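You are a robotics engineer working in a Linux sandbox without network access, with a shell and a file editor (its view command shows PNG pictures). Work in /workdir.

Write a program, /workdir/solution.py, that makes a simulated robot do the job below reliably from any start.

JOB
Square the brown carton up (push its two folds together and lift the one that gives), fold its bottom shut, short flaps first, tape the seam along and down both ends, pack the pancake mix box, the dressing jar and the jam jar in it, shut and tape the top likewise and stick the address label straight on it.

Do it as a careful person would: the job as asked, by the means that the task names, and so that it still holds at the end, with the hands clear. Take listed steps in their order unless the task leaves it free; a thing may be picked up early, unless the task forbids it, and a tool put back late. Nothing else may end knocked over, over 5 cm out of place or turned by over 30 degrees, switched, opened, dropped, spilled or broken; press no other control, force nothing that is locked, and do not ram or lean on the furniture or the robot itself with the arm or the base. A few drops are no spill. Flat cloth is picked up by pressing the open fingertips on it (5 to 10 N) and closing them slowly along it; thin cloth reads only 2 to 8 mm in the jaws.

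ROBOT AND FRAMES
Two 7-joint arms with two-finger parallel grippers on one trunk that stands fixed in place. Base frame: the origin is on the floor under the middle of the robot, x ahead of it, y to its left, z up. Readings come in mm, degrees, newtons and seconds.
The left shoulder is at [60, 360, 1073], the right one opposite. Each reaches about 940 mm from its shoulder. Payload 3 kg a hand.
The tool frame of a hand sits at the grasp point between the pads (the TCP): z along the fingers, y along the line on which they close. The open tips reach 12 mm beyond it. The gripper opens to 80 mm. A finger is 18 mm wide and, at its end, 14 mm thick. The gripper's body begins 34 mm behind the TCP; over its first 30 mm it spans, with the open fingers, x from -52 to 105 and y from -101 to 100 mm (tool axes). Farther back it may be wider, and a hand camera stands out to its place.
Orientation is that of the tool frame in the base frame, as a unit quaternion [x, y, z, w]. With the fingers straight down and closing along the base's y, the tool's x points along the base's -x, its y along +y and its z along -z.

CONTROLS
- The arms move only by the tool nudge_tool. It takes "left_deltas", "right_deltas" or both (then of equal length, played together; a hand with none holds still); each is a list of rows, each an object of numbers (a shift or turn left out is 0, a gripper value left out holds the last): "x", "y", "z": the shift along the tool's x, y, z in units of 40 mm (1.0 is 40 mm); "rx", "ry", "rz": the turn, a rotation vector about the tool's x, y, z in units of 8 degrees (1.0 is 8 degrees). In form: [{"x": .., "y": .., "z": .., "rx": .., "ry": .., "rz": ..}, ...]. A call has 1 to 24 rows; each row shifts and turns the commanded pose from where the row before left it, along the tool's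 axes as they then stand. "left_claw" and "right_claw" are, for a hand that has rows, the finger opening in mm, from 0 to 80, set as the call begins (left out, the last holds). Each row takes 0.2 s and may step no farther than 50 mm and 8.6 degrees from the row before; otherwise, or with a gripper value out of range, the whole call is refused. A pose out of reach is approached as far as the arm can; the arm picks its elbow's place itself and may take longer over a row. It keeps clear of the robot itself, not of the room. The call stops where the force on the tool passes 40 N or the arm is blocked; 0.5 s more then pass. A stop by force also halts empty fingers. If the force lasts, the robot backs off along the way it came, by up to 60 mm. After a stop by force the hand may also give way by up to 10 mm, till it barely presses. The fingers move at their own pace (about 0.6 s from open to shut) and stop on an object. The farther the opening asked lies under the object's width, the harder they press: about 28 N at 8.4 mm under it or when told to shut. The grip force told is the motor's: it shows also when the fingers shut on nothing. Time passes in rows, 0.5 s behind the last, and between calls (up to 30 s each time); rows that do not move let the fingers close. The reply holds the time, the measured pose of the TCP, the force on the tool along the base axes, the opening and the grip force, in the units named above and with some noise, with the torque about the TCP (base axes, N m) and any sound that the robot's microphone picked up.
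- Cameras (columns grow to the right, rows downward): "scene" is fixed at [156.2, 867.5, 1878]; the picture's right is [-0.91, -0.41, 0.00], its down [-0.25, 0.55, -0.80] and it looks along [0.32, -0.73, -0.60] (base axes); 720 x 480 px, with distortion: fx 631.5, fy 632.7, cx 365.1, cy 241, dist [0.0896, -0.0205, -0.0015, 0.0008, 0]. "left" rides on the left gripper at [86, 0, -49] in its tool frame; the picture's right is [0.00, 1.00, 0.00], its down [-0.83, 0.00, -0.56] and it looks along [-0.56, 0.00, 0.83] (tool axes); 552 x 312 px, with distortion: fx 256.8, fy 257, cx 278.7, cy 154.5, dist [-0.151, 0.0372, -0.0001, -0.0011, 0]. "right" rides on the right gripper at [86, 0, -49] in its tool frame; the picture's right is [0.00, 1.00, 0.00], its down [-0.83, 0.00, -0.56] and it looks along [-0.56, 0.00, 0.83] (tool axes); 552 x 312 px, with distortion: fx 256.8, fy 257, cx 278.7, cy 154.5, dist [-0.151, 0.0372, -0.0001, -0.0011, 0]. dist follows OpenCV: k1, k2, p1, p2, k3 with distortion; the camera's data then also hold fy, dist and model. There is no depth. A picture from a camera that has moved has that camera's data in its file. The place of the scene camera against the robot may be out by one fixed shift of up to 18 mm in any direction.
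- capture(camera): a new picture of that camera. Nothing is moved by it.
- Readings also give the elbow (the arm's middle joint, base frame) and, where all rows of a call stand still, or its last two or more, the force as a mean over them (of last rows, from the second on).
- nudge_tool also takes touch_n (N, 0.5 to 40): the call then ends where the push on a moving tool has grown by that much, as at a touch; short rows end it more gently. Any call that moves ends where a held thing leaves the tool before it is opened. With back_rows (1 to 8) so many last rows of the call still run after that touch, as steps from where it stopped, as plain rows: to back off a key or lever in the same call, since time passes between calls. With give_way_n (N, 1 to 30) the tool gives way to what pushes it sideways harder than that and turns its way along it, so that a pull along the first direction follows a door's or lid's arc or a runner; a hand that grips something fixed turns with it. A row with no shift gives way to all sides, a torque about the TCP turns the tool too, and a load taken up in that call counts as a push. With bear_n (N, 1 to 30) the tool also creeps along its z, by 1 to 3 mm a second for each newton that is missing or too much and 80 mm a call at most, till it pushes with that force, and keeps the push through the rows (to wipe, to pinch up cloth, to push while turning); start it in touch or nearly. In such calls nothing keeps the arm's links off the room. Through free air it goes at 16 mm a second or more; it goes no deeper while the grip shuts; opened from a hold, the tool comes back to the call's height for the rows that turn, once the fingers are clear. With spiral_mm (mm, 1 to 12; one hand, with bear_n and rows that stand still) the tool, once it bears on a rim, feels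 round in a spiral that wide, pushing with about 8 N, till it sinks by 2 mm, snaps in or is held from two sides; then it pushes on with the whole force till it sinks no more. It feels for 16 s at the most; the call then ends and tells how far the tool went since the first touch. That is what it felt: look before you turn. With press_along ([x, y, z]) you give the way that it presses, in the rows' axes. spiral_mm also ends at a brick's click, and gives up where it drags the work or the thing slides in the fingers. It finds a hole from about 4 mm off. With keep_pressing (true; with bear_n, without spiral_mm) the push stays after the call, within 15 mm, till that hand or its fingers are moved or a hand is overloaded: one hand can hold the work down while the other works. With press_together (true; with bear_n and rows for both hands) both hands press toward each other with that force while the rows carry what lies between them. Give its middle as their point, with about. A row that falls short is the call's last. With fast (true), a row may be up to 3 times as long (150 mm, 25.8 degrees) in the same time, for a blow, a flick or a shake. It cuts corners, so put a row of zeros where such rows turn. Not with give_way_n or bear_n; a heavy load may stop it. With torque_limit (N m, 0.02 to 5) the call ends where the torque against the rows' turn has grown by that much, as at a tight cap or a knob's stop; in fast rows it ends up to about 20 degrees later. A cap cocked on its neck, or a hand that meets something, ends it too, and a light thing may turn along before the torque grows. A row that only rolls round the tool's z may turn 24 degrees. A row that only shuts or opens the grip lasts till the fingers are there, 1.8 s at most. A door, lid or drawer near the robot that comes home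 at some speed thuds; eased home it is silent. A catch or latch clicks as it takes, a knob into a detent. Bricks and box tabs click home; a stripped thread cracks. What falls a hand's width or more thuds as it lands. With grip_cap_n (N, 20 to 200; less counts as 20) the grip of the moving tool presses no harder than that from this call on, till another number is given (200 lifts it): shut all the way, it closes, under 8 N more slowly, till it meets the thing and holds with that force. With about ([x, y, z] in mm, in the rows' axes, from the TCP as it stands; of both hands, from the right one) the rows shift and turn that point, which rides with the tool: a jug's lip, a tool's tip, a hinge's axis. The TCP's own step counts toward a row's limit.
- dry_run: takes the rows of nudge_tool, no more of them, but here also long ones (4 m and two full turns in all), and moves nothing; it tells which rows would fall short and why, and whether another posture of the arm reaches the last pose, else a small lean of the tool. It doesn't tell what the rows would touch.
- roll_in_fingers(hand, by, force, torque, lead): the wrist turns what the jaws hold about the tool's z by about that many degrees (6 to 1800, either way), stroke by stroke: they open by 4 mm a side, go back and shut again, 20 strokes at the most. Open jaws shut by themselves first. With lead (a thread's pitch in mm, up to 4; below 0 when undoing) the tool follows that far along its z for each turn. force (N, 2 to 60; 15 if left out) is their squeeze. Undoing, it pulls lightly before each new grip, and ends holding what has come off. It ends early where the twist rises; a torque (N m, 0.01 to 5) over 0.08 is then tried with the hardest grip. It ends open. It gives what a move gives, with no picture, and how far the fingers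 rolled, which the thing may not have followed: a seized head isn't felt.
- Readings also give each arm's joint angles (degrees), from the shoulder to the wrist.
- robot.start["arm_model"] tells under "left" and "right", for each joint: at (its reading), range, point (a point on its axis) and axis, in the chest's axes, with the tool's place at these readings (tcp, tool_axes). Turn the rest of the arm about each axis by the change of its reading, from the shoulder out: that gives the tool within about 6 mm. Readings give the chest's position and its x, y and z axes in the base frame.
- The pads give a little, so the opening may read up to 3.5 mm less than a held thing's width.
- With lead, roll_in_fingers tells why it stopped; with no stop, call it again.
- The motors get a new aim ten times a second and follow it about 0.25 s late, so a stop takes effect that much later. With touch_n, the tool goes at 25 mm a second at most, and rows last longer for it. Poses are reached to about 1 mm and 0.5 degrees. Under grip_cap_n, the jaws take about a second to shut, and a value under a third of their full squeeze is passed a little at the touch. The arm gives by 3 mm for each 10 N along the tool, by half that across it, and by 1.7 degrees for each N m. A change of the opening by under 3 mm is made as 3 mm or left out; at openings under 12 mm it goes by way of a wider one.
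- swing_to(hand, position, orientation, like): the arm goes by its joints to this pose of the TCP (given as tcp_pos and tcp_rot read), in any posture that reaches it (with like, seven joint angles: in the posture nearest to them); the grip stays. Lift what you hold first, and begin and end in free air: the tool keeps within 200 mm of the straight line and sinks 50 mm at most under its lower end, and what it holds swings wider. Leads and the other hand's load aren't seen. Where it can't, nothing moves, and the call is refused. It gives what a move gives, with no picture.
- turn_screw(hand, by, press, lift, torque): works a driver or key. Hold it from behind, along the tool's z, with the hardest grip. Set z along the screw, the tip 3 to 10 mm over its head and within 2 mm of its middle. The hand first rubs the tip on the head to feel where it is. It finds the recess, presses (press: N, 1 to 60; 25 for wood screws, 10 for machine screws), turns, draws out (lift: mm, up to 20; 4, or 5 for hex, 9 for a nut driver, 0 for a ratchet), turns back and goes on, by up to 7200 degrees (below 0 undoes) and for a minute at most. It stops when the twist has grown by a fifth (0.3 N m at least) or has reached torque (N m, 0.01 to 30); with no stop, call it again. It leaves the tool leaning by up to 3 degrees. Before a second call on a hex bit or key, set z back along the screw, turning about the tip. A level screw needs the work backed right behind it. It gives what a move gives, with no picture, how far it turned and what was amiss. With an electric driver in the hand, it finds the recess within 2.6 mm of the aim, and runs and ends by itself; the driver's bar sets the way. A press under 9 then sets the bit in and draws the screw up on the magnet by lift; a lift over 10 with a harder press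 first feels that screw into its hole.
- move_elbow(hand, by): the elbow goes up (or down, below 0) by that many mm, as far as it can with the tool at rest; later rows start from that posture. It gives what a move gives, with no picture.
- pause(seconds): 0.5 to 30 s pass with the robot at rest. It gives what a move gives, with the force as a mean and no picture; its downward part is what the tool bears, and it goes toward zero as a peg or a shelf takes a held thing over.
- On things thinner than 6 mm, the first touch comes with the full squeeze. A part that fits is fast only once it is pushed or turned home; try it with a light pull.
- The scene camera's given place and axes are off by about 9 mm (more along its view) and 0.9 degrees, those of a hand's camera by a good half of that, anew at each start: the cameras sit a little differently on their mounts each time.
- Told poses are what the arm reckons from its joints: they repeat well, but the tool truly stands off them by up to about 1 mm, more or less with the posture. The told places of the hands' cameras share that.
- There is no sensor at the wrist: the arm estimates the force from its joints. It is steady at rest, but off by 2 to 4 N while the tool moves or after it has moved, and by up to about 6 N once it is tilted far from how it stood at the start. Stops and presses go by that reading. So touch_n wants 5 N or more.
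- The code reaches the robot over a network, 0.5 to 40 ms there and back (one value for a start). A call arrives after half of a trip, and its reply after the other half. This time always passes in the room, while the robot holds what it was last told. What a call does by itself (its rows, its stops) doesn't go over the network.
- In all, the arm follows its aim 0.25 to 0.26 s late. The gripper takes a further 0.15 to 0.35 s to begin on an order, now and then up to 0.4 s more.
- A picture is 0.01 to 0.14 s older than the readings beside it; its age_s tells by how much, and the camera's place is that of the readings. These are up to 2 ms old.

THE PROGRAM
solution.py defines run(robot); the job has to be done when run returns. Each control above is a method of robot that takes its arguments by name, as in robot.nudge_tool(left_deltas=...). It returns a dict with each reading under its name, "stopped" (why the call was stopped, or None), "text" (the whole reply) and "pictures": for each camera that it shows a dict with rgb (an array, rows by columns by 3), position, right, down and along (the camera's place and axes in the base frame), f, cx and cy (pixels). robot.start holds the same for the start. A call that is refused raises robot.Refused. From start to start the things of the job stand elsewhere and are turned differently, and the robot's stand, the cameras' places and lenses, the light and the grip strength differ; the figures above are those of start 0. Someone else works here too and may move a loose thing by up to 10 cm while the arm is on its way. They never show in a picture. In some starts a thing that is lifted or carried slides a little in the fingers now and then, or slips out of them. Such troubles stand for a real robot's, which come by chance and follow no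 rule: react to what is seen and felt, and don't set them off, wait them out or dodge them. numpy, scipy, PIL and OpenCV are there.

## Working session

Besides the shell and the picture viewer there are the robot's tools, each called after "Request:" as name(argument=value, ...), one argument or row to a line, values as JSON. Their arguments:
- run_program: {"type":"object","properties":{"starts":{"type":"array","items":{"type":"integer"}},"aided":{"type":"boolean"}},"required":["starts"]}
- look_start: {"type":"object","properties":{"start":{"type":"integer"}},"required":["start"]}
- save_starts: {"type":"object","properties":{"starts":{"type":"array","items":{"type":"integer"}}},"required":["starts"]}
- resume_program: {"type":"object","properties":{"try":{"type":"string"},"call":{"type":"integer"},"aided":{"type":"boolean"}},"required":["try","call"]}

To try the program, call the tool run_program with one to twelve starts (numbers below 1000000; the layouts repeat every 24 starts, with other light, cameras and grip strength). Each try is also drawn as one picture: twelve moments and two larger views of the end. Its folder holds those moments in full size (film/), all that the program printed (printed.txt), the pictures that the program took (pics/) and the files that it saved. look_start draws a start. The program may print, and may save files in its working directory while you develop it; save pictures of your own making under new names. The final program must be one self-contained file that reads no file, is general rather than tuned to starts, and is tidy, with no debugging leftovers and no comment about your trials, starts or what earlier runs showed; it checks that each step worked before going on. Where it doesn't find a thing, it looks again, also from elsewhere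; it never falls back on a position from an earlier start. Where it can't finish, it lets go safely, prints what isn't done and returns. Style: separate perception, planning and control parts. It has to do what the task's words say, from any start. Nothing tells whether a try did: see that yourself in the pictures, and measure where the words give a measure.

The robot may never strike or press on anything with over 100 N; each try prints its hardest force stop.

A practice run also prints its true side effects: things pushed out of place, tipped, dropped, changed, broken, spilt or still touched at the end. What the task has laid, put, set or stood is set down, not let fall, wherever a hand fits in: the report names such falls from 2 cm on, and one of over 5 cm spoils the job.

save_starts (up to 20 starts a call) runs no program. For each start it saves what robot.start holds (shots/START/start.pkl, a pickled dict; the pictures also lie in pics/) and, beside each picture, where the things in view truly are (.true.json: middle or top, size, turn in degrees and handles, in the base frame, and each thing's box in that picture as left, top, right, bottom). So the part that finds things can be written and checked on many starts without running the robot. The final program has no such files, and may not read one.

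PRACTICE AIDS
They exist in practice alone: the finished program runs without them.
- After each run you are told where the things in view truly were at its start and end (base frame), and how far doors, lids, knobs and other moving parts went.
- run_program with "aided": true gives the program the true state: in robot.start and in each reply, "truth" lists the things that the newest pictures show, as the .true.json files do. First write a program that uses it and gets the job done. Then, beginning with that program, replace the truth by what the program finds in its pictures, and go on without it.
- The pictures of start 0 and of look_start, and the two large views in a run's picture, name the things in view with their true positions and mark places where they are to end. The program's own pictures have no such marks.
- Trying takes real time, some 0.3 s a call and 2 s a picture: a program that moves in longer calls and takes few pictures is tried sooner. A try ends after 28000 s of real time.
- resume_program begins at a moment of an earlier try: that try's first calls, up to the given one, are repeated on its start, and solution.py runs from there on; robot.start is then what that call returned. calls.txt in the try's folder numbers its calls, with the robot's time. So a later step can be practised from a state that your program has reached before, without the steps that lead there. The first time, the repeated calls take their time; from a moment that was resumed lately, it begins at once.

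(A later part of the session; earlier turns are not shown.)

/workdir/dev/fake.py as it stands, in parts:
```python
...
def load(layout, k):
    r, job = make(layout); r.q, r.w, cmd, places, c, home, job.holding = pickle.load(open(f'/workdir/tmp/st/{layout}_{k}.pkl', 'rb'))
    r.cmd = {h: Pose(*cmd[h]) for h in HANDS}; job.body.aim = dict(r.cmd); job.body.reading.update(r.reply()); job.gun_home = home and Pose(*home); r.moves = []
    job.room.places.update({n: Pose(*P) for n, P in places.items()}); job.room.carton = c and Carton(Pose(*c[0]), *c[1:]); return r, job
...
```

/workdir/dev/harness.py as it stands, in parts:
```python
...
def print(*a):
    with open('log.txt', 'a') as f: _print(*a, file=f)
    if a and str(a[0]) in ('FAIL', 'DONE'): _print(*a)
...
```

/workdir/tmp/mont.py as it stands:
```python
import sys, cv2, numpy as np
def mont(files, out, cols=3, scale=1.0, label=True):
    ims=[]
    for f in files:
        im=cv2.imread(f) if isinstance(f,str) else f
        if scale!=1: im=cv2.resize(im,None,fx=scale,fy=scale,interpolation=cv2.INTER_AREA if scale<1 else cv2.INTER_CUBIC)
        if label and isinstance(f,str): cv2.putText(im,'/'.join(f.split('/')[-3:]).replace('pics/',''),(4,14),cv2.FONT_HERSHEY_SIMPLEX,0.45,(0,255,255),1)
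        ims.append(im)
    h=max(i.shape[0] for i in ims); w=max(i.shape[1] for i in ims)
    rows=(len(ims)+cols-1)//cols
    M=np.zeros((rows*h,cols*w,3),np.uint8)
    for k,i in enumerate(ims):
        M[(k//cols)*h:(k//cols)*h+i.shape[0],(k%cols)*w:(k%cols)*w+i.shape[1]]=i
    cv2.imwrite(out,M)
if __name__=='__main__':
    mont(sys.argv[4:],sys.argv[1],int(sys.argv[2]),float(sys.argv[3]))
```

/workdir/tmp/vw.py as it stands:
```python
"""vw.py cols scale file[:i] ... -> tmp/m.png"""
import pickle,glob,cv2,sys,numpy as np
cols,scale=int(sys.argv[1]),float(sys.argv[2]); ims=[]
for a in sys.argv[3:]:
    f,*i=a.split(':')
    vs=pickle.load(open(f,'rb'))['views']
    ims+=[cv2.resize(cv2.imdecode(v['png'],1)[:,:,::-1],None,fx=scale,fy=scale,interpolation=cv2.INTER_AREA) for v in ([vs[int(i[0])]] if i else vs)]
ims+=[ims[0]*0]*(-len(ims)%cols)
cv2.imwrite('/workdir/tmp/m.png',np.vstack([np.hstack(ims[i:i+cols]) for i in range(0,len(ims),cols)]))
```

```bash
cd /workdir; cat src/20_pictures.py
```

```text
# =============================================================================================
# Perception: pictures, and outlines that are fitted to them
# =============================================================================================

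GREY, BROWN, YELLOW, GREEN, RED, ORANGE, WHITE, DARK, CREAM, ANY = range(10)
COLOURS = {             # hue, saturation, and brightness against the table's: limits for none, full, full, none
    GREY: (None, (-1, 0, 0.09, 0.16), (0.4, 0.6, 1.25, 1.5)),
    BROWN: ((14, 23, 42, 50), (0.22, 0.33, 0.72, 0.85), (0.1, 0.25, 8, 9)),
    YELLOW: ((37, 43, 76, 84), (0.17, 0.27, 1, 2), (0.6, 0.9, 8, 9)),
    GREEN: ((70, 90, 150, 170), (0.08, 0.18, 1, 2), (0.1, 0.25, 8, 9)),
    RED: ((-25, -14, 10, 18), (0.3, 0.45, 1, 2), (0.3, 0.6, 8, 9)),
    ORANGE: ((14, 21, 38, 45), (0.5, 0.62, 1, 2), (0.5, 0.8, 8, 9)),
    WHITE: (None, (-1, 0, 0.1, 0.2), (1.05, 1.25, 8, 9)),
    DARK: (None, (-1, 0, 0.3, 0.5), (-1, 0, 0.6, 0.8)),
    CREAM: (None, (0, 0.04, 0.25, 0.35), (0.8, 1.05, 8, 9)),
    ANY: (None, None, None),
}


def shifted(pose, change, about=None):
    """A pose shifted along x and y and turned about the upright through a point."""
    about, spin = pose.p if about is None else about, turn(Z, change[2])
    return Pose(about + spin @ (pose.p - about) + level(change), spin @ pose.R)


class Outline:
    """Points on the edges of faces, each with the edge's direction, the way into the face and the face's colour."""

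    def __init__(self, points, along, inward, colours):
        self.points, self.along, self.inward, self.colours = points, along, inward, colours

    @staticmethod
    def join(outlines):
        return Outline(*(np.concatenate(parts) for parts in zip(*(vars(outline).values() for outline in outlines))))

    @staticmethod
    def lines(corners, colour, spacing=9, normal=Z):
        """Edges from corner to corner, anticlockwise round a face."""
        edges = []
        for a, b in zip(np.array(corners[:-1], float), np.array(corners[1:], float)):
            count = max(2, round(np.linalg.norm(b - a) / spacing))
            along = np.tile(unit(b - a), (count, 1))
            edges.append(Outline(a + np.outer((np.arange(count) + 0.5) / count, b - a), along, np.cross(normal, along), np.full(count, colour)))
        return Outline.join(edges)

    @staticmethod
    def rectangle(x, y, z, colour, spacing=9):
        return Outline.lines([(x[i], y[j], z) for i, j in ((0, 0), (1, 0), (1, 1), (0, 1), (0, 0))], colour, spacing)

    @staticmethod
    def circle(middle, radius, colour, count=28):
        outward = np.array([heading(360 * k / count) for k in range(count)])
        return Outline(middle + radius * outward, np.cross(Z, outward), -outward, np.full(count, colour))

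    def placed(self, pose):
        return Outline(pose.outer(self.points), self.along @ pose.R.T, self.inward @ pose.R.T, self.colours)

    def part(self, chosen):
        return Outline(*(values[chosen] for values in vars(self).values()))


class View:
    """A picture of a hand's camera, with its colours measured against the table's grey."""

    def __init__(self, picture, mount, table_points):
        left, _, right = np.linalg.svd(np.column_stack([picture[axis] for axis in ('right', 'down', 'along')]))
        self.told = Pose(picture['position'], left @ right)
        self.camera = self.told @ mount
        self.focus, self.middle = vec(picture['f'], picture['fy']), vec(picture['cx'], picture['cy'])
        self.lens = picture['dist']
        self.rgb = cv2.GaussianBlur(picture['rgb'].astype(np.float32), (0, 0), 0.7)
        self.clear = self.mask(picture['hiding'])
        self.rgb /= self.table_colour(table_points)
        hue, saturation, brightness = cv2.split(cv2.cvtColor(self.rgb, cv2.COLOR_RGB2HSV))
        self.shares = np.ones((len(COLOURS), *hue.shape), np.float32) * self.clear
        for colour, limits in COLOURS.items():
            for values, limit in zip((wrap(hue), saturation, brightness), limits):
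                self.shares[colour] *= np.interp(values, limit, (0, 1, 1, 0)) if limit else 1

    def project(self, points, camera=None):
        local = (camera or self.camera).inner(points)
        flat = np.clip(local[..., :2] / np.maximum(local[..., 2:], 1), -3, 3)
        x, y, (k1, k2, p1, p2, k3) = flat[..., 0], flat[..., 1], self.lens
        r = x * x + y * y
        radial = 1 + r * (k1 + r * (k2 + r * k3))
        bent = np.stack([x * radial + 2 * p1 * x * y + p2 * (r + 2 * x * x), y * radial + p1 * (r + 2 * y * y) + 2 * p2 * x * y], -1)
        return bent * self.focus + self.middle

    def scale(self, points):
        """Pixels to the mm."""
        return self.focus[0] / np.maximum((points - self.camera.p) @ self.camera.z, 40)

    def mask(self, balls):
        """1 where the picture is not hidden by these balls."""
        clear = np.zeros(self.rgb.shape[:2], np.float32)
        clear[3:-3, 3:-3] = 1
        for ball in balls[self.camera.inner(balls[:, :3])[:, 2] > balls[:, 3]]:
            rim = Pose(ball[:3], axes(ball[:3] - self.camera.p, self.camera.y)).outer(Outline.circle(0 * Z, ball[3] + 2, ANY).points)
            cv2.fillPoly(clear, [self.project(rim).astype(np.int32)], 0)
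        return clear

    def pixel(self, uv):
        return (np.clip(uv[..., 1] + 0.5, 0, self.rgb.shape[0] - 1).astype(int),
                np.clip(uv[..., 0] + 0.5, 0, self.rgb.shape[1] - 1).astype(int))

    def share(self, colour, uv):
        return self.shares[(colour, *self.pixel(uv))]

    def table_colour(self, points):
        """The table is the coolest of the light surfaces at these points."""
        pixels = self.pixel(self.project(points))
        colours = self.rgb[pixels][self.clear[pixels] > 0] + 1
        if len(colours) < 30:
            colours = self.rgb[self.clear > 0][::50] + 1
        colours = colours[colours[:, 1] > 0.6 * np.percentile(colours[:, 1], 75)]
        coolness = colours[:, 2] / colours[:, 0]
        return np.median(colours[coolness >= np.percentile(coolness, 95) - 0.06], axis=0)

    def shows(self, points, solids):
        """Which points are in the picture and not behind a solid."""
        shown = self.share(ANY, self.project(points)) > 0
        for solid in solids:
            start = solid.pose.inner(points)
            sight = solid.pose.inner(self.camera.p) - start + 1e-9
            cuts = np.array([(side * (solid.half - 0.6) - start) / sight for side in (-1, 1)])
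            enters, leaves = cuts.min(axis=0).max(axis=1), cuts.max(axis=0).min(axis=1)
            shown &= (enters > leaves) | (leaves < 0) | (enters > 1)
        return shown

    def weights(self, points):
        """Edges that fall together in the picture share one weight."""
        uv = self.project(points).astype(np.float32)
        return 1 / np.exp(-np.square(uv[:, None] - uv).sum(axis=-1) / 50).sum(axis=1)

    def trace(self, points, along, inward):
        """Where edge points lie in the picture, and the ways out of their faces there."""
        uv = self.project(points)
        direction = self.project(points + along) - uv
        normal = direction[..., ::-1] * (1, -1) / (np.linalg.norm(direction, axis=-1, keepdims=True) + 1e-9)
        return uv, normal * np.where((normal * (self.project(points + inward) - uv)).sum(axis=-1, keepdims=True) > 0, -1, 1)

    def evidence(self, points, along, inward, colours, slack):
        """How much each edge point has its colour within and another one without, slack mm from it."""
        uv, normal = self.trace(points, along, inward)
        across = normal * np.maximum(1.6, slack * self.scale(points))[..., None]
        within, without = self.rgb[self.pixel(uv - across)], self.rgb[self.pixel(uv + across)]
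        contrast = np.abs(within - without).sum(axis=-1) / (within + without + 0.2).sum(axis=-1)
        return self.share(colours, uv - across) * self.share(ANY, uv + across) * np.tanh(contrast / 0.1)

    def unevenness(self, points):
        """How much the colours at some points of one face differ."""
        colours = self.rgb[self.pixel(self.project(points))]
        usual = np.median(colours, axis=0) if len(points) else np.ones(3)
        return np.tanh((np.abs(colours - usual).sum(axis=1) / usual.sum() / 0.25) ** 2) @ self.weights(points)

    def edges(self, outline, reach):
        """For each edge point the clearest edge within reach pixels: its place, its normal and how clear it is."""
        uv, normal = self.trace(outline.points, outline.along, outline.inward)
        offsets = np.arange(-reach - 3, reach + 3.1, 0.5)
        line = uv[:, None] + normal[:, None] * offsets[:, None]
        profile = sum(cv2.remap(self.rgb, (line + normal[:, None, ::-1] * (aside, -aside)).astype(np.float32), None, cv2.INTER_LINEAR)
                      for aside in (-1.5, 0, 1.5))
        slope = np.linalg.norm(profile[:, 2:] - profile[:, :-2], axis=-1) / 3
        before, peak, after = slope[:, 4:-6], slope[:, 5:-5], slope[:, 6:-4]
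        clearness = np.tanh(peak / 0.08) * (peak >= np.maximum(before, after)) * self.share(outline.colours[:, None], line[:, 2:-10])
        best = (np.arange(len(uv)), (clearness * (1 - 0.4 * (offsets[6:-6] / reach) ** 2)).argmax(axis=1))
        finer = (after - before)[best] / (4 * (2 * peak - before - after)[best] + 1e-9)
        return uv + normal * (offsets[6:-6][best[1]] + np.clip(finer, -0.25, 0.25))[:, None], normal, clearness[best]


def search(sights, about, shifts, turns, step):
    """The change (x, y, turn about a point) with which a thing suits the views best.

    sights lists each view with the thing's outline and the weights of its points; step is that of the shifts."""
    changes = np.array([(*shift[:2], angle) for shift in shifts for angle in turns], float)
    steps = vec(step, step, turns[1] - turns[0] if len(turns) > 1 else 0)
    around = np.unique(np.array(list(itertools.product((-1, 0, 1), repeat=3))) * (steps > 0), axis=0)

    def suits(changes):
        spins, total = np.array([turn(Z, angle).T for angle in changes[:, 2]]), 0
        for view, outline, weights in sights:
            points, along, inward = np.stack([outline.points - about, outline.along, outline.inward])[:, None] @ spins
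            points = points + about + (changes * (1, 1, 0))[:, None]
            total += (view.evidence(points, along, inward, outline.colours, 0.8 * steps[0]) * weights).sum(axis=1)
        return total
    while True:
        scores = np.concatenate([suits(changes[first:first + 2000]) for first in range(0, len(changes), 2000)])
        changes = changes[np.argsort(-scores)[:24]]
        if steps[0] <= 2.5:
            return changes[0]
        steps /= 2
        changes = np.unique((changes[:, None] + around * steps).reshape(-1, 3), axis=0)


def adjust(model, spreads, views, shown, reaches=(4, 3, 2, 2)):
    """Fits the changes of a model to the edges in the views, and tells for each view which edge points agree.

    model(changes) gives the outline and the cameras; shown tells which of its points each view shows."""
    changes, spreads = np.zeros(len(spreads)), np.array(spreads, float)
    used = [k for k in range(len(views)) if shown[k].any()]
    for reach in reaches if used else ():
        outline, cameras = model(changes)
        for view, camera in zip(views, cameras):
            view.camera = camera
        found = [views[k].edges(outline.part(shown[k]), reach) for k in used]
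        places, normals, clearness = (np.concatenate(parts) for parts in zip(*found))

        def misses(changes):
            outline, cameras = model(changes)
            return ((np.vstack([views[k].project(outline.points[shown[k]], cameras[k]) for k in used]) - places) * normals).sum(axis=1)
        miss = misses(changes)
        slopes = np.column_stack([misses(changes + 0.1 * one) - miss for one in np.eye(len(changes))]) / 0.1
        step = np.zeros(len(changes))
        for width in (reach, reach / 2, reach / 3, reach / 3):
            weights = clearness / (1 + ((miss + slopes @ step) / width) ** 2) ** 2
            step = -np.linalg.solve(slopes.T * weights @ slopes + np.diag(4 / spreads ** 2),
                                    slopes.T * weights @ miss + 4 * changes / spreads ** 2)
        changes = changes + step
    agreeing = np.zeros(np.shape(shown), bool)
    if used:
        agreeing[np.array(shown)] = (clearness > 0.3) & (np.abs(miss + slopes @ step) < 1.5)
    return changes, agreeing
```

```bash
cd /workdir; for s in 7 18; do echo "#### $s"; awk '/== 3 close/{p=1} p' runs/074_start$s/log.txt | grep -v " r   tape" | cut -c1-210 | head -42; done
```

```text
#### 7
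== 3 close 206 call 93
   14 t271   cart 221/352 [ 647.3 -212.5] -0.6 [-1 -1 -1  2] 86.3 err[ 1.3  2.7 -0.4] true 0 -0 0 0 skew 86.7  
   15 t305   cart 224/303 [ 646.5 -210.2] -0.6 [ 0 56 -1  0] 86.6 err[ 0.8  1.8 -0.5] true 0 56 -2 0 skew 87.3  
   16 t340   cart 264/310 [ 648.  -212.4] -0.9 [-2 58 -1 56] 87.4 err[ 1.7  1.6 -0.5] true -1 56 -1 56 skew 87.3  
    stopped stopped in row 14 (right hand): the force on the tool passed its limit at 43 N (the readin
  TROUBLE stopped in row 14 (right hand): the force on the tool passed its limit at 43 N (the readings are from after the stop); the commanded pose is now the measured one [('close', 2100), ('fold_long_flaps', 
   18 t419 MISS  cart 106/232 [ 648.  -212.4] -0.9 [-2 90 90 90] 87.4 err[ 14.1 -11.   -0.4] true 38 88 52 87 skew 88.6  
   19 t426 MISS  cart 173/437 [ 648.  -212.4] -0.9 [-2 90 90 90] 87.4 err[ 14.1 -11.   -0.4] true 38 88 52 87 skew 88.6  
   20 t439   cart 352/435 [ 636.2 -201.7] -5.7 [38 91 53 88] 88.5 err[ 2.5  1.  -0.5] true 38 88 52 87 skew 88.6 BY 16 
    stopped stopped in row 22 (right hand): the force on the tool passed its limit at 41 N (the readin
  TROUBLE stopped in row 22 (right hand): the force on the tool passed its limit at 41 N (the readings are from after the stop); the commanded pose is now the measured one [('close', 2100), ('fold_long_flaps', 
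   22 t504 MISS  cart 174/187 [ 636.2 -201.7] -5.7 [38 91 90 88] 88.5 err[13.5 -8.4 -0.4] true 43 88 52 87 skew 89.3  
   23 t511   cart 335/392 [ 624.5 -194.1] -10.6 [43 91 53 88] 89.3 err[ 1.9  0.6 -0.4] true 43 88 52 87 skew 89.3 BY 14 
   24 t557   cart 104/105 [ 625.5 -184.5] -11.1 [90 90 90 90] 89.3 err[0.2 0.6 0. ] true 90 90 90 90 skew 89.5 BY 10 
   28 t586 lifted [ 1.6 -3.1 13.8] [ 0.1 -0.4 -6. ] 21.9 rips 0 snaps 0 (array([-41.1,  17.8,  -1. ]), 0)
   29 t603 above [ 1.6 -2.9 16.6] [-1.1 -0.7 -4.2] 21.9 rips 0 snaps 0 (array([-41.5,  17.2,   1.2]), 92)
   30 t619 far [ 1.5 -3.5 16.6] [-2.5  0.2 -4.1] 21.9 rips 2 snaps 0 (array([-41.4,  17.2,   0.6]), 92)
   31 t646 top [-0.9  0.1 16.1] [-2.5  0.  -4.2] 21.9 rips 10 snaps 0 (array([-41.8,  17.8,   1. ]), 91)
   32 t666 near [ 3.1 -1.2 15.3] [-7.1  1.5 -2.2] 21.9 rips 14 snaps 1 (array([-42.7,  17.6,   0.9]), 89)
   33 t676 cut [ 3.8 -2.1 13.7] [-1.6 -1.6 -4.8] 21.9 rips 14 snaps 1 (array([-41.7,  17.7,   2.1]), 92)
== 4 return_gun 703 call 264
== 5 turn_over 750 call 280
   38 t757 MISS  cart 102/180 [ 625.5 -184.5] -11.1 [90 90 90 90] 89.3 err[-1.3 -3.1 -0.4] true 90 90 90 90 skew 88.4  
   39 t762   cart 197/370 [ 628.7 -179.3] -6.7 [90 90 90 90] 89.3 err[ 1.7  0.9 -0.4] true 90 90 90 90 skew 88.4  
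  TROUBLE the fingers have missed the walls [('turn_over', 2115)]
   40 t830 MISS  cart 112/198 [ 628.7 -179.3] -6.7 [90 90 90 90] 89.3 err[-33.9  36.9  -0.4] true 90 90 90 90 skew 88.4  
   41 t834   cart 241/424 [ 663.9 -213.2] -0.4 [90 90 90 90] 89.3 err[ 1.3  1.3 -0.4] true 90 90 90 90 skew 88.4 BY 49 
   42 t895 MISS  cart 104/312 [ 649.7 -215. ] 0.0 [0 0 0 0] 90.0 err[  4.2  -3.  -31.9] true 1 90 0 - skew 88.4  
   43 t904 MISS  cart 196/625 [ 649.7 -215. ] 0.0 [0 0 0 0] 90.0 err[  4.2  -3.  -31.9] true 1 90 0 - skew 88.4  
   44 t915 MISS  cart 196/646 [ 649.7 -215. ] 0.0 [0 0 0 0] 90.0 err[  4.2  -3.  -31.9] true 1 90 0 - skew 88.4  
   45 t925 MISS  cart 185/630 [ 649.7 -215. ] 0.0 [0 0 0 0] 90.0 err[  4.2  -3.  -31.9] true 1 90 0 - skew 88.4  
   46 t936 MISS  cart 248/635 [ 649.7 -215. ] 0.0 [0 0 0 0] 90.0 err[  4.2  -3.  -31.9] true 1 90 0 - skew 88.4  
   47 t947   cart 282/692 [ 686.4 -214.8] -0.6 [  1  -1 -14   4] 90.0 err[ 12.9  -1.3 -60.8] true 1 90 0 0 skew 88.4 BY 37 
== 6 open_out 947 call 342
   48 t960 r   jam  16/16 [785.2  63.8] 0 err(1.2 0.8 0.0)  
   49 t975 l   jam  14/18 [783.5  66.1] 0 err(-0.5 3.1 0.0)  
   50 t996 MISS  cart 106/263 [ 686.4 -214.8] -0.6 [  1  -1 -14   4] 90.0 err[-20.9  -2.2 -35.9] true 90 90 90 0 skew 88.4  
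   51 t1004 MISS  cart 156/553 [ 686.4 -214.8] -0.6 [  1  -1 -14   4] 90.0 err[-20.9  -2.2 -35.9] true 90 90 90 0 skew 88.4  
   52 t1017 MISS  cart 169/628 [ 686.4 -214.8] -0.6 [  1  -1 -14   4] 90.0 err[-20.9  -2.2 -35.9] true 90 90 90 0 skew 88.4  
   53 t1030 MISS  cart 172/621 [ 686.4 -214.8] -0.6 [  1  -1 -14   4] 90.0 err[-20.9  -2.2 -35.9] true 90 90 90 0 skew 88.4  
   54 t1042 MISS  cart 172/587 [ 686.4 -214.8] -0.6 [  1  -1 -14   4] 90.0 err[-20.9  -2.2 -35.9] true 90 90 90 0 skew 88.4  
   55 t1052   cart 335/676 [ 685.7 -215.6] 0.4 [  1   2 -15  -2] 90.0 err[-13.2  -2.7 -42.4] true 90 90 90 0 skew 88.4  
#### 18
== 3 close 261 call 124
   22 t351   cart 239/350 [ 641.8 -206.3] -2.4 [-2  1  2 -3] 87.7 err[ 0.3  3.1 -0.4] true 0 -0 0 0 skew 86.8  
   23 t384   cart 242/327 [ 642.7 -207.1] -2.9 [ 0 56  0  0] 87.4 err[-1.8  1.4 -0.4] true 0 55 -0 0 skew 87.7  
   24 t418   cart 250/314 [ 642.2 -207.4] -2.7 [-2 56  0 56] 87.0 err[-1.7  0.9 -0.4] true -1 55 -0 55 skew 87.3  
  TROUBLE the right hand fell short [('close', 2100), ('fold_long_flaps', 2087), ('ride_flap', 2040), ('press_along', 2036)]
   26 t501 MISS  cart 166/285 [ 642.2 -207.4] -2.7 [-2 90 90 90] 87.0 err[10.   9.7 -0.4] true 45 89 53 88 skew 87.8  
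   27 t508   cart 359/410 [ 631.2 -216.8] -3.9 [45 89 53 89] 87.8 err[-1.1  0.7 -0.5] true 45 89 53 88 skew 87.8 BY 14 
   28 t551   cart 97/100 [ 630.8 -210.2] -4.9 [90 90 90 90] 87.8 err[-1.1  0.2 -1. ] true 90 90 90 90 skew 88.3  
   32 t579 lifted [ 2.9 -1.1 11.6] [-0.8  0.5 -3.4] 22.0 rips 0 snaps 0 (array([-41.6,  17.6,   1. ]), 0)
   33 t599 above [ 1.8 -1.5 12.1] [ 2.6  6.1 -4.7] 22.0 rips 0 snaps 0 (array([-43.1,  17.6,   0.7]), 90)
   34 t615 far [ 2.2 -1.  12.2] [ 4.9  4.5 -1. ] 22.0 rips 4 snaps 0 (array([-42.9,  17.8,   1.3]), 90)
   35 t642 top [-1.5 -0.4 14.4] [ 3.5  5.5 -3.6] 22.0 rips 14 snaps 0 (array([-42.8,  17.6,   0.8]), 90)
   36 t661 near [ 1.   0.6 13.5] [-1.7  6.  -4.5] 22.0 rips 15 snaps 0 (array([-42.3,  17.1,   0.5]), 90)
   37 t677 cut [ 0.8  0.9 14.2] [ 1.4  5.4 -5. ] 22.0 rips 15 snaps 1 (array([-42.8,  17.6,   0.5]), 90)
== 4 return_gun 705 call 287
== 5 turn_over 759 call 306
   42 t766 MISS  cart 110/200 [ 630.8 -210.2] -4.9 [90 90 90 90] 87.8 err[-1.7 -0.9 -0.4] true 90 90 90 90 skew 88.3  
   43 t770   cart 203/391 [ 631.5 -209.3] -4.4 [90 90 90 90] 87.8 err[-1.  -0.  -0.5] true 90 90 90 90 skew 88.3  
    THUD t823
   44 t836 MISS  cart 253/311 [ 648. -215.] 0.0 [0 0 0 0] 90.0 err[  2.5 -19.9  -0.2] true 1 -0 - - skew 88.3  
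   45 t844   cart 485/636 [ 734.  -216.7] -0.8 [ 1 -2 -2  1] 90.0 err[-2.9  0.5 -0.2] true 1 -0 1 1 skew 88.3 BY 86 
== 6 open_out 844 call 335
   46 t864   cart 182/279 [ 733.6 -217.5] -0.7 [ 2 -2  0  2] 90.0 err[-3.7 -0.3 -0.2] true 1 -0 1 1 skew 88.3  
  TROUBLE the left hand cannot reach there [('open_out', 2141), ('push_flaps', 2126), ('reach_both', 1716)]
   47 t877   cart 203/287 [ 734.1 -217.7] -0.5 [ 2 -3  0  2] 90.0 err[-3.2 -0.5 -0.2] true 1 -0 1 1 skew 88.3  
  TROUBLE the left hand cannot reach there [('open_out', 2141), ('push_flaps', 2126), ('reach_both', 1716)]
   48 t890   cart 195/281 [ 734.2 -217.7] -0.5 [ 2 -2  0  2] 90.0 err[-3.1 -0.5 -0.2] true 1 -0 1 1 skew 88.3  
  TROUBLE the left hand cannot reach there [('open_out', 2141), ('push_flaps', 2126), ('reach_both', 1716)]
FAIL the left hand cannot reach there
 t899 L [ 399.7  229.4 1099.9] F[1.1 0.4 0.2] w0.0 R [ 429.2 -520.2 1100.6] F[0.2 1.8 1.1] w79.8
```

```bash
cd /workdir; for s in 20 11; do echo "#### $s"; awk '/== 3 close/{p=1} p' runs/074_start$s/log.txt | grep -v " r   tape" | cut -c1-260 | head -16; done; echo; grep -B3 -A6 stopped runs/074_start3/log.txt | head -14 | cut -c1-250
```

```text
#### 20
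== 3 close 189 call 79
   12 t258   cart 239/360 [ 642.7 -211. ] -1.4 [-3  1  0 -4] 88.5 err[ 0.2  5.1 -0.4] true 0 -0 -0 0 skew 86.9  
   13 t291   cart 202/307 [ 644.2 -211.1] -1.2 [-2 56  1 -4] 87.6 err[-0.3  3.5 -0.4] true 0 55 -0 0 skew 87.4  
  TROUBLE the right hand fell short [('close', 2098), ('fold_short_flaps', 2063), ('ride_flap', 2040), ('press_along', 2036)]
   15 t332 MISS  cart 198/301 [ 644.2 -211.1] -1.2 [-2 56  1 -4] 87.6 err[-49.   17.2  -0.4] true -1 55 -0 63 skew 87.0  
   16 t340   cart 477/652 [ 692.7 -225.4] 6.0 [-1 56  0 68] 87.0 err[-0.5  1.  -0.4] true -1 55 -0 63 skew 87.0 BY 51 
   17 t364   cart 256/313 [ 647.4 -213.4] 0.3 [-1 56  0 64] 86.8 err[-1.1  1.4 -0.4] true -1 55 -0 63 skew 86.7  
    stopped stopped in row 14 (right hand): the force on the tool passed its limit at 43 N (the readin
  TROUBLE stopped in row 14 (right hand): the force on the tool passed its limit at 43 N (the readings are from after the stop); the commanded pose is now the measured one [('close', 2100), ('fold_long_flaps', 2087), ('ride_flap', 2040), ('press_along', 2036)]
   19 t446 MISS  cart 118/237 [ 647.4 -213.4] 0.3 [-1 90 90 90] 86.8 err[ 7.2 -3.3 -0.4] true 34 88 53 88 skew 88.0  
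   20 t453   cart 192/442 [ 648.9 -171.2] -10.7 [-45  91  86  88] 88.3 err[ 8.9 41.8 -0.4] true 34 88 53 88 skew 88.0 BY 42 
   21 t501 MISS  cart 105/109 [ 648.9 -171.2] -10.7 [90 90 90 90] 88.3 err[ 7.4 34.6  0. ] true 57 90 90 90 skew 89.3  
   22 t505   cart 203/234 [ 640.2 -204.1] -11.8 [58 90 90 90] 89.4 err[-1.3  2.1  0. ] true 57 90 90 90 skew 89.3 BY 34 
  TROUBLE the flaps are not shut [('close', 2100), ('fold_long_flaps', 2092)]
FAIL the flaps are not shut
 t519 L [ 399.5  229.9 1103.1] F[-0.6 -0.3 -0.4] w30.0 R [ 429.9 -521.3 1092.2] F[ 1.7  2.2 -0.9] w79.6
#### 11
== 3 close 182 call 78
   12 t245   cart 276/360 [ 646.2 -213.4] 0.3 [ 0 -1  0 -1] 86.3 err[ 1.9  0.4 -0.4] true 0 -0 -0 -0 skew 86.1  
   13 t279   cart 252/324 [ 645.2 -211.7] -0.0 [ 0 58 -1 -2] 87.6 err[ 1.7  0.3 -0.4] true 0 57 -2 0 skew 87.4  
   14 t312   cart 259/314 [ 644.5 -211.3] 0.0 [-2 57 -1 58] 87.2 err[ 0.5  0.7 -0.4] true -1 57 -1 57 skew 87.3  
    stopped stopped in row 2 (right hand): the force on the tool passed its limit at 40 N (the reading
  TROUBLE stopped in row 2 (right hand): the force on the tool passed its limit at 40 N (the readings are from after the stop); the commanded pose is now the measured one [('close', 2100), ('fold_long_flaps', 2088)]
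   16 t396 MISS  cart 119/229 [ 644.5 -211.3] 0.0 [-2 90 90 90] 87.2 err[20.  11.5 -0.4] true 47 88 52 88 skew 88.8  
   17 t403   cart 338/379 [ 625.3 -228.2] -20.6 [47 91 53 89] 88.8 err[ 1.8  0.1 -0.5] true 47 88 52 88 skew 88.8 BY 26 
   18 t447   cart 95/96 [ 625.9 -219.7] -20.5 [90 90 90 90] 88.8 err[-1.   0.8  0.1] true 90 90 90 90 skew 88.7 BY 8 
   22 t474 lifted [-1.9 -3.2 23.1] [-0.2 -0.6 -3.2] 21.9 rips 0 snaps 0 (array([-46.3,  17.4,   8.9]), 0)
   23 t490 above [-1.7 -4.8 22.2] [-1.5  0.   0.1] 21.9 rips 0 snaps 0 (array([-45.5,  16.8,   9.2]), 89)
   24 t507 far [-2.2 -4.4 22.8] [ 0.6 -0.3  0.7] 21.9 rips 1 snaps 0 (array([-45.1,  16.7,   9.6]), 89)
   25 t534 top [-2.6  3.  23.6] [-1.5  2.6  3.5] 21.9 rips 12 snaps 0 (array([-45.5,  17. ,   9.7]), 89)
  TROUBLE the right hand fell short [('close', 2101), ('tape', 2209)]
FAIL Traceback (most recent call last):
  File "solution.py", line 2344, in steps

    5 t68 r   dres 18/18 [672.  -77.6] 0 err(-0.0 -0.6 0.0)  
    6 t95   cart 220/300 [ 629.4 -186.9] -1.1  2.0 err[-2.  -0.8 -0.1] true  skew 2.0  
    7 t97   cart 215/301 [ 629.1 -186.8] -1.1  2.0 err[-2.3 -0.8 -0.1] true  skew 2.0  
    stopped stopped in row 23 (left hand): the force on the tool passed its limit at 40 N (the reading
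  TROUBLE stopped in row 23 (left hand): the force on the tool passed its limit at 40 N (the readings are from after the stop); the commanded pose is now the measured one [('square_up', 1998), ('lift_fold', 1984)]
    8 t146 MISS  cart 57/330 [ 629.1 -186.8] -1.1  45.0 err[-3.6 17.5 21.5] true  skew 2.4  
    9 t152   cart 572/658 [ 631.6 -209.6] -1.2  2.0 err[-1.2 -0.6 -0.9] true  skew 2.4 BY 67 
   10 t196   cart 200/271 [ 626.  -199.6] -9.1  2.0 err[-1.7  0.2 -0.1] true  skew 2.0  
   11 t198   cart 194/272 [ 625.7 -199.4] -9.0  2.0 err[-1.9  0.5 -0.1] true  skew 2.0  
   12 t265   cart 246/367 [ 625.9 -326.6] 0.6  90.1 err[-3.6  1.2 -0.3] true  skew 91.3  
== 2 stand_up 265 call 110
```

```bash
cd /workdir; grep -nE " 76[0-3]\.| 82[0-9]\." runs/074_start7/calls.txt | head; awk '$2>762 && $2<830' runs/074_start7/calls.txt | tr '\n' ';' | sed 's/ s nudge_tool//g'; echo; awk '$2>768 && $2<836' runs/074_start18/calls.txt | tr '\n' ';' | sed 's/ s nudge_tool//g'; echo; awk '$2>567 && $2<634' runs/074_start22/calls.txt | tr '\n' ';' | sed 's/ s nudge_tool//g'; echo; ls runs/074_start7/film runs/074_start18/film; python3 - <<'E'
import pickle
D=pickle.load(open('/workdir/runs/074_start7/look043.pkl','rb'))
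for k,t in D['truth'].items():
    if 'carton' in k: print(k,{a:b for a,b in t.items() if a not in('name','box')})
E
```

```text
340:340 761.5 s nudge_tool
341:341 761.5 s capture
363:363 820.9 s nudge_tool
364:364 824.9 s swing_to
365:365 825.8 s nudge_tool
366:366 827.0 s nudge_tool
367:367 827.0 s dry_run
368:368 829.8 s nudge_tool
369:369 829.9 s capture
342 766.7;343 770.3;344 774.1 s swing_to;345 775.3;346 776.5;347 779.4 s dry_run;348 783.5;349 785.1;350 786.2;351 787.5;352 792.9;353 797.3;354 799.2;355 803.6;356 804.7;357 806.1;358 807.1 s pause;359 810.1;360 813.2;361 813.5 s dry_run;362 817.7;363 820.9;364 824.9 s swing_to;365 825.8;366 827.0;367 827.0 s dry_run;368 829.8;369 829.9 s capture;
369 768.2 s dry_run;370 770.4;371 770.4 s capture;372 776.0;373 776.1 s dry_run;374 779.4;375 780.6;376 783.6 s dry_run;377 788.1;378 789.8;379 790.9;380 792.3;381 797.7;382 802.0;383 804.0;384 808.3;385 809.4;386 810.8;387 816.3;388 820.6;389 822.6;390 824.1;391 826.6;392 830.4 s swing_to;393 831.3;394 832.4;395 832.5 s dry_run;396 835.8;397 835.9 s capture;
265 568.9;266 569.0 s capture;267 572.8;268 576.1;269 578.8 s swing_to;270 580.3;271 581.7;272 584.3 s dry_run;273 588.4;274 590.0;275 591.1;276 592.5;277 597.8;278 602.1;279 604.1;280 608.4;281 609.6;282 610.9;283 616.3;284 620.6;285 622.5;286 624.2;287 624.3 s dry_run;288 628.5;289 629.6;290 629.7 s dry_run;291 633.0;292 633.0 s capture;
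runs/074_start18/film:
00_0s.png
01_45s.png
02_72s.png
03_111s.png
04_158s.png
05_231s.png
06_294s.png
07_409s.png
08_561s.png
09_739s.png
10_821s.png
11_899s.png

runs/074_start7/film:
00_0s.png
01_46s.png
02_96s.png
03_145s.png
04_203s.png
05_317s.png
06_439s.png
07_681s.png
08_797s.png
09_944s.png
10_1174s.png
11_1286s.png
brown carton {'centre': [700.0, -289.0, 848.0], 'size': [210.0, 101.0, 4.0], 'yaw': 91.0, 'tilt': 88, 'foot_top_z': [744.0, 953.0]}
brown carton inside {'top': [743.0, -212.0, 851.0], 'size': [198.0, 138.0], 'yaw': 91.0}
brown carton left top flap {'centre': [614.0, -216.0, 955.0], 'handles': [[584.0, -216.0, 955.0]], 'moves': 'turns', 'axis': [0.01, -1.0, 0.0], 'pivot': [652.0, -215.0, 955.0], 'now': 0.0, 'shut_open': [90.0, 0.0]}
brown carton left wall {'centre': [699.0, -215.0, 955.0], 'moves': 'turns', 'axis': [1.0, 0.01, 0.0], 'pivot': [698.0, -140.0, 954.0], 'now': 88.4, 'shut_open': [90.0, 0.0]}
brown carton left bottom flap {'centre': [746.0, -214.0, 917.0], 'handles': [[746.0, -190.0, 887.0]], 'moves': 'turns', 'axis': [-0.01, 1.0, 0.0], 'pivot': [746.0, -214.0, 955.0], 'now': 89.7, 'shut_open': [90.0, 0.0]}
brown carton front top flap {'centre': [611.0, -289.0, 848.0], 'handles': [[581.0, -288.0, 848.0]], 'moves': 'turns', 'axis': [0.0, 0.03, -1.0], 'pivot': [649.0, -289.0, 848.0], 'now': 1.4, 'shut_open': [90.0, 0.0]}
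brown carton front bottom flap {'centre': [750.0, -250.0, 849.0], 'handles': [[750.0, -221.0, 884.0]], 'moves': 'turns', 'axis': [0.0, -0.03, 1.0], 'pivot': [750.0, -288.0, 848.0], 'now': 90.0, 'shut_open': [90.0, 0.0]}
brown carton back top flap {'centre': [609.0, -136.0, 849.0], 'handles': [[579.0, -137.0, 849.0]], 'moves': 'turns', 'axis': [0.0, -0.03, 1.0], 'pivot': [647.0, -136.0, 849.0], 'now': 0.3, 'shut_open': [90.0, 0.0]}
brown carton back wall {'centre': [698.0, -135.0, 849.0], 'moves': 'turns', 'axis': [1.0, 0.01, 0.0], 'pivot': [698.0, -134.0, 744.0], 'now': 91.6, 'shut_open': [90.0, 0.0]}
brown carton back bottom flap {'centre': [749.0, -173.0, 848.0], 'handles': [[749.0, -202.0, 813.0]], 'moves': 'turns', 'axis': [0.0, 0.03, -1.0], 'pivot': [749.0, -135.0, 849.0], 'now': 89.9, 'shut_open': [90.0, 0.0]}
brown carton right bottom flap {'centre': [746.0, -209.0, 780.0], 'handles': [[746.0, -233.0, 810.0]], 'moves': 'turns', 'axis': [0.01, -1.0, 0.0], 'pivot': [746.0, -209.0, 742.0], 'now': 89.7, 'shut_open': [90.0, 0.0]}
brown carton right top flap {'centre': [614.0, -210.0, 743.0], 'handles': [[584.0, -210.0, 743.0]], 'moves': 'turns', 'axis': [-0.01, 1.0, 0.0], 'pivot': [652.0, -210.0, 742.0], 'now': 1.2, 'shut_open': [90.0, 0.0]}
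```

```bash
cd /workdir; python3 tmp/mont.py tmp/m.png 2 1.0 runs/074_start7/film/08_797s.png runs/074_start18/film/10_821s.png
```

```text
(no output)
```

View /workdir/tmp/m.png

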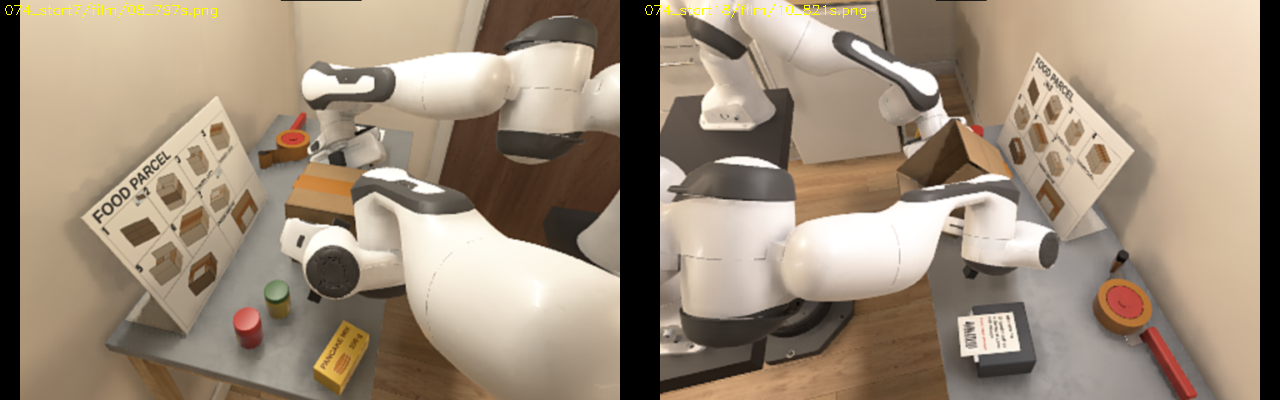

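```bash
cd /workdir
R=runs/074_start22; python3 tmp/vw.py 3 1.0 $R/look029.pkl $R/look030.pkl:1 $R/look076.pkl $R/look077.pkl:1 $R/look082.pkl $R/look083.pkl:1 $R/look019.pkl $R/look021.pkl $R/look023.pkl $R/look024.pkl $R/look080.pkl $R/look081.pkl
```

```text
(no output)
```

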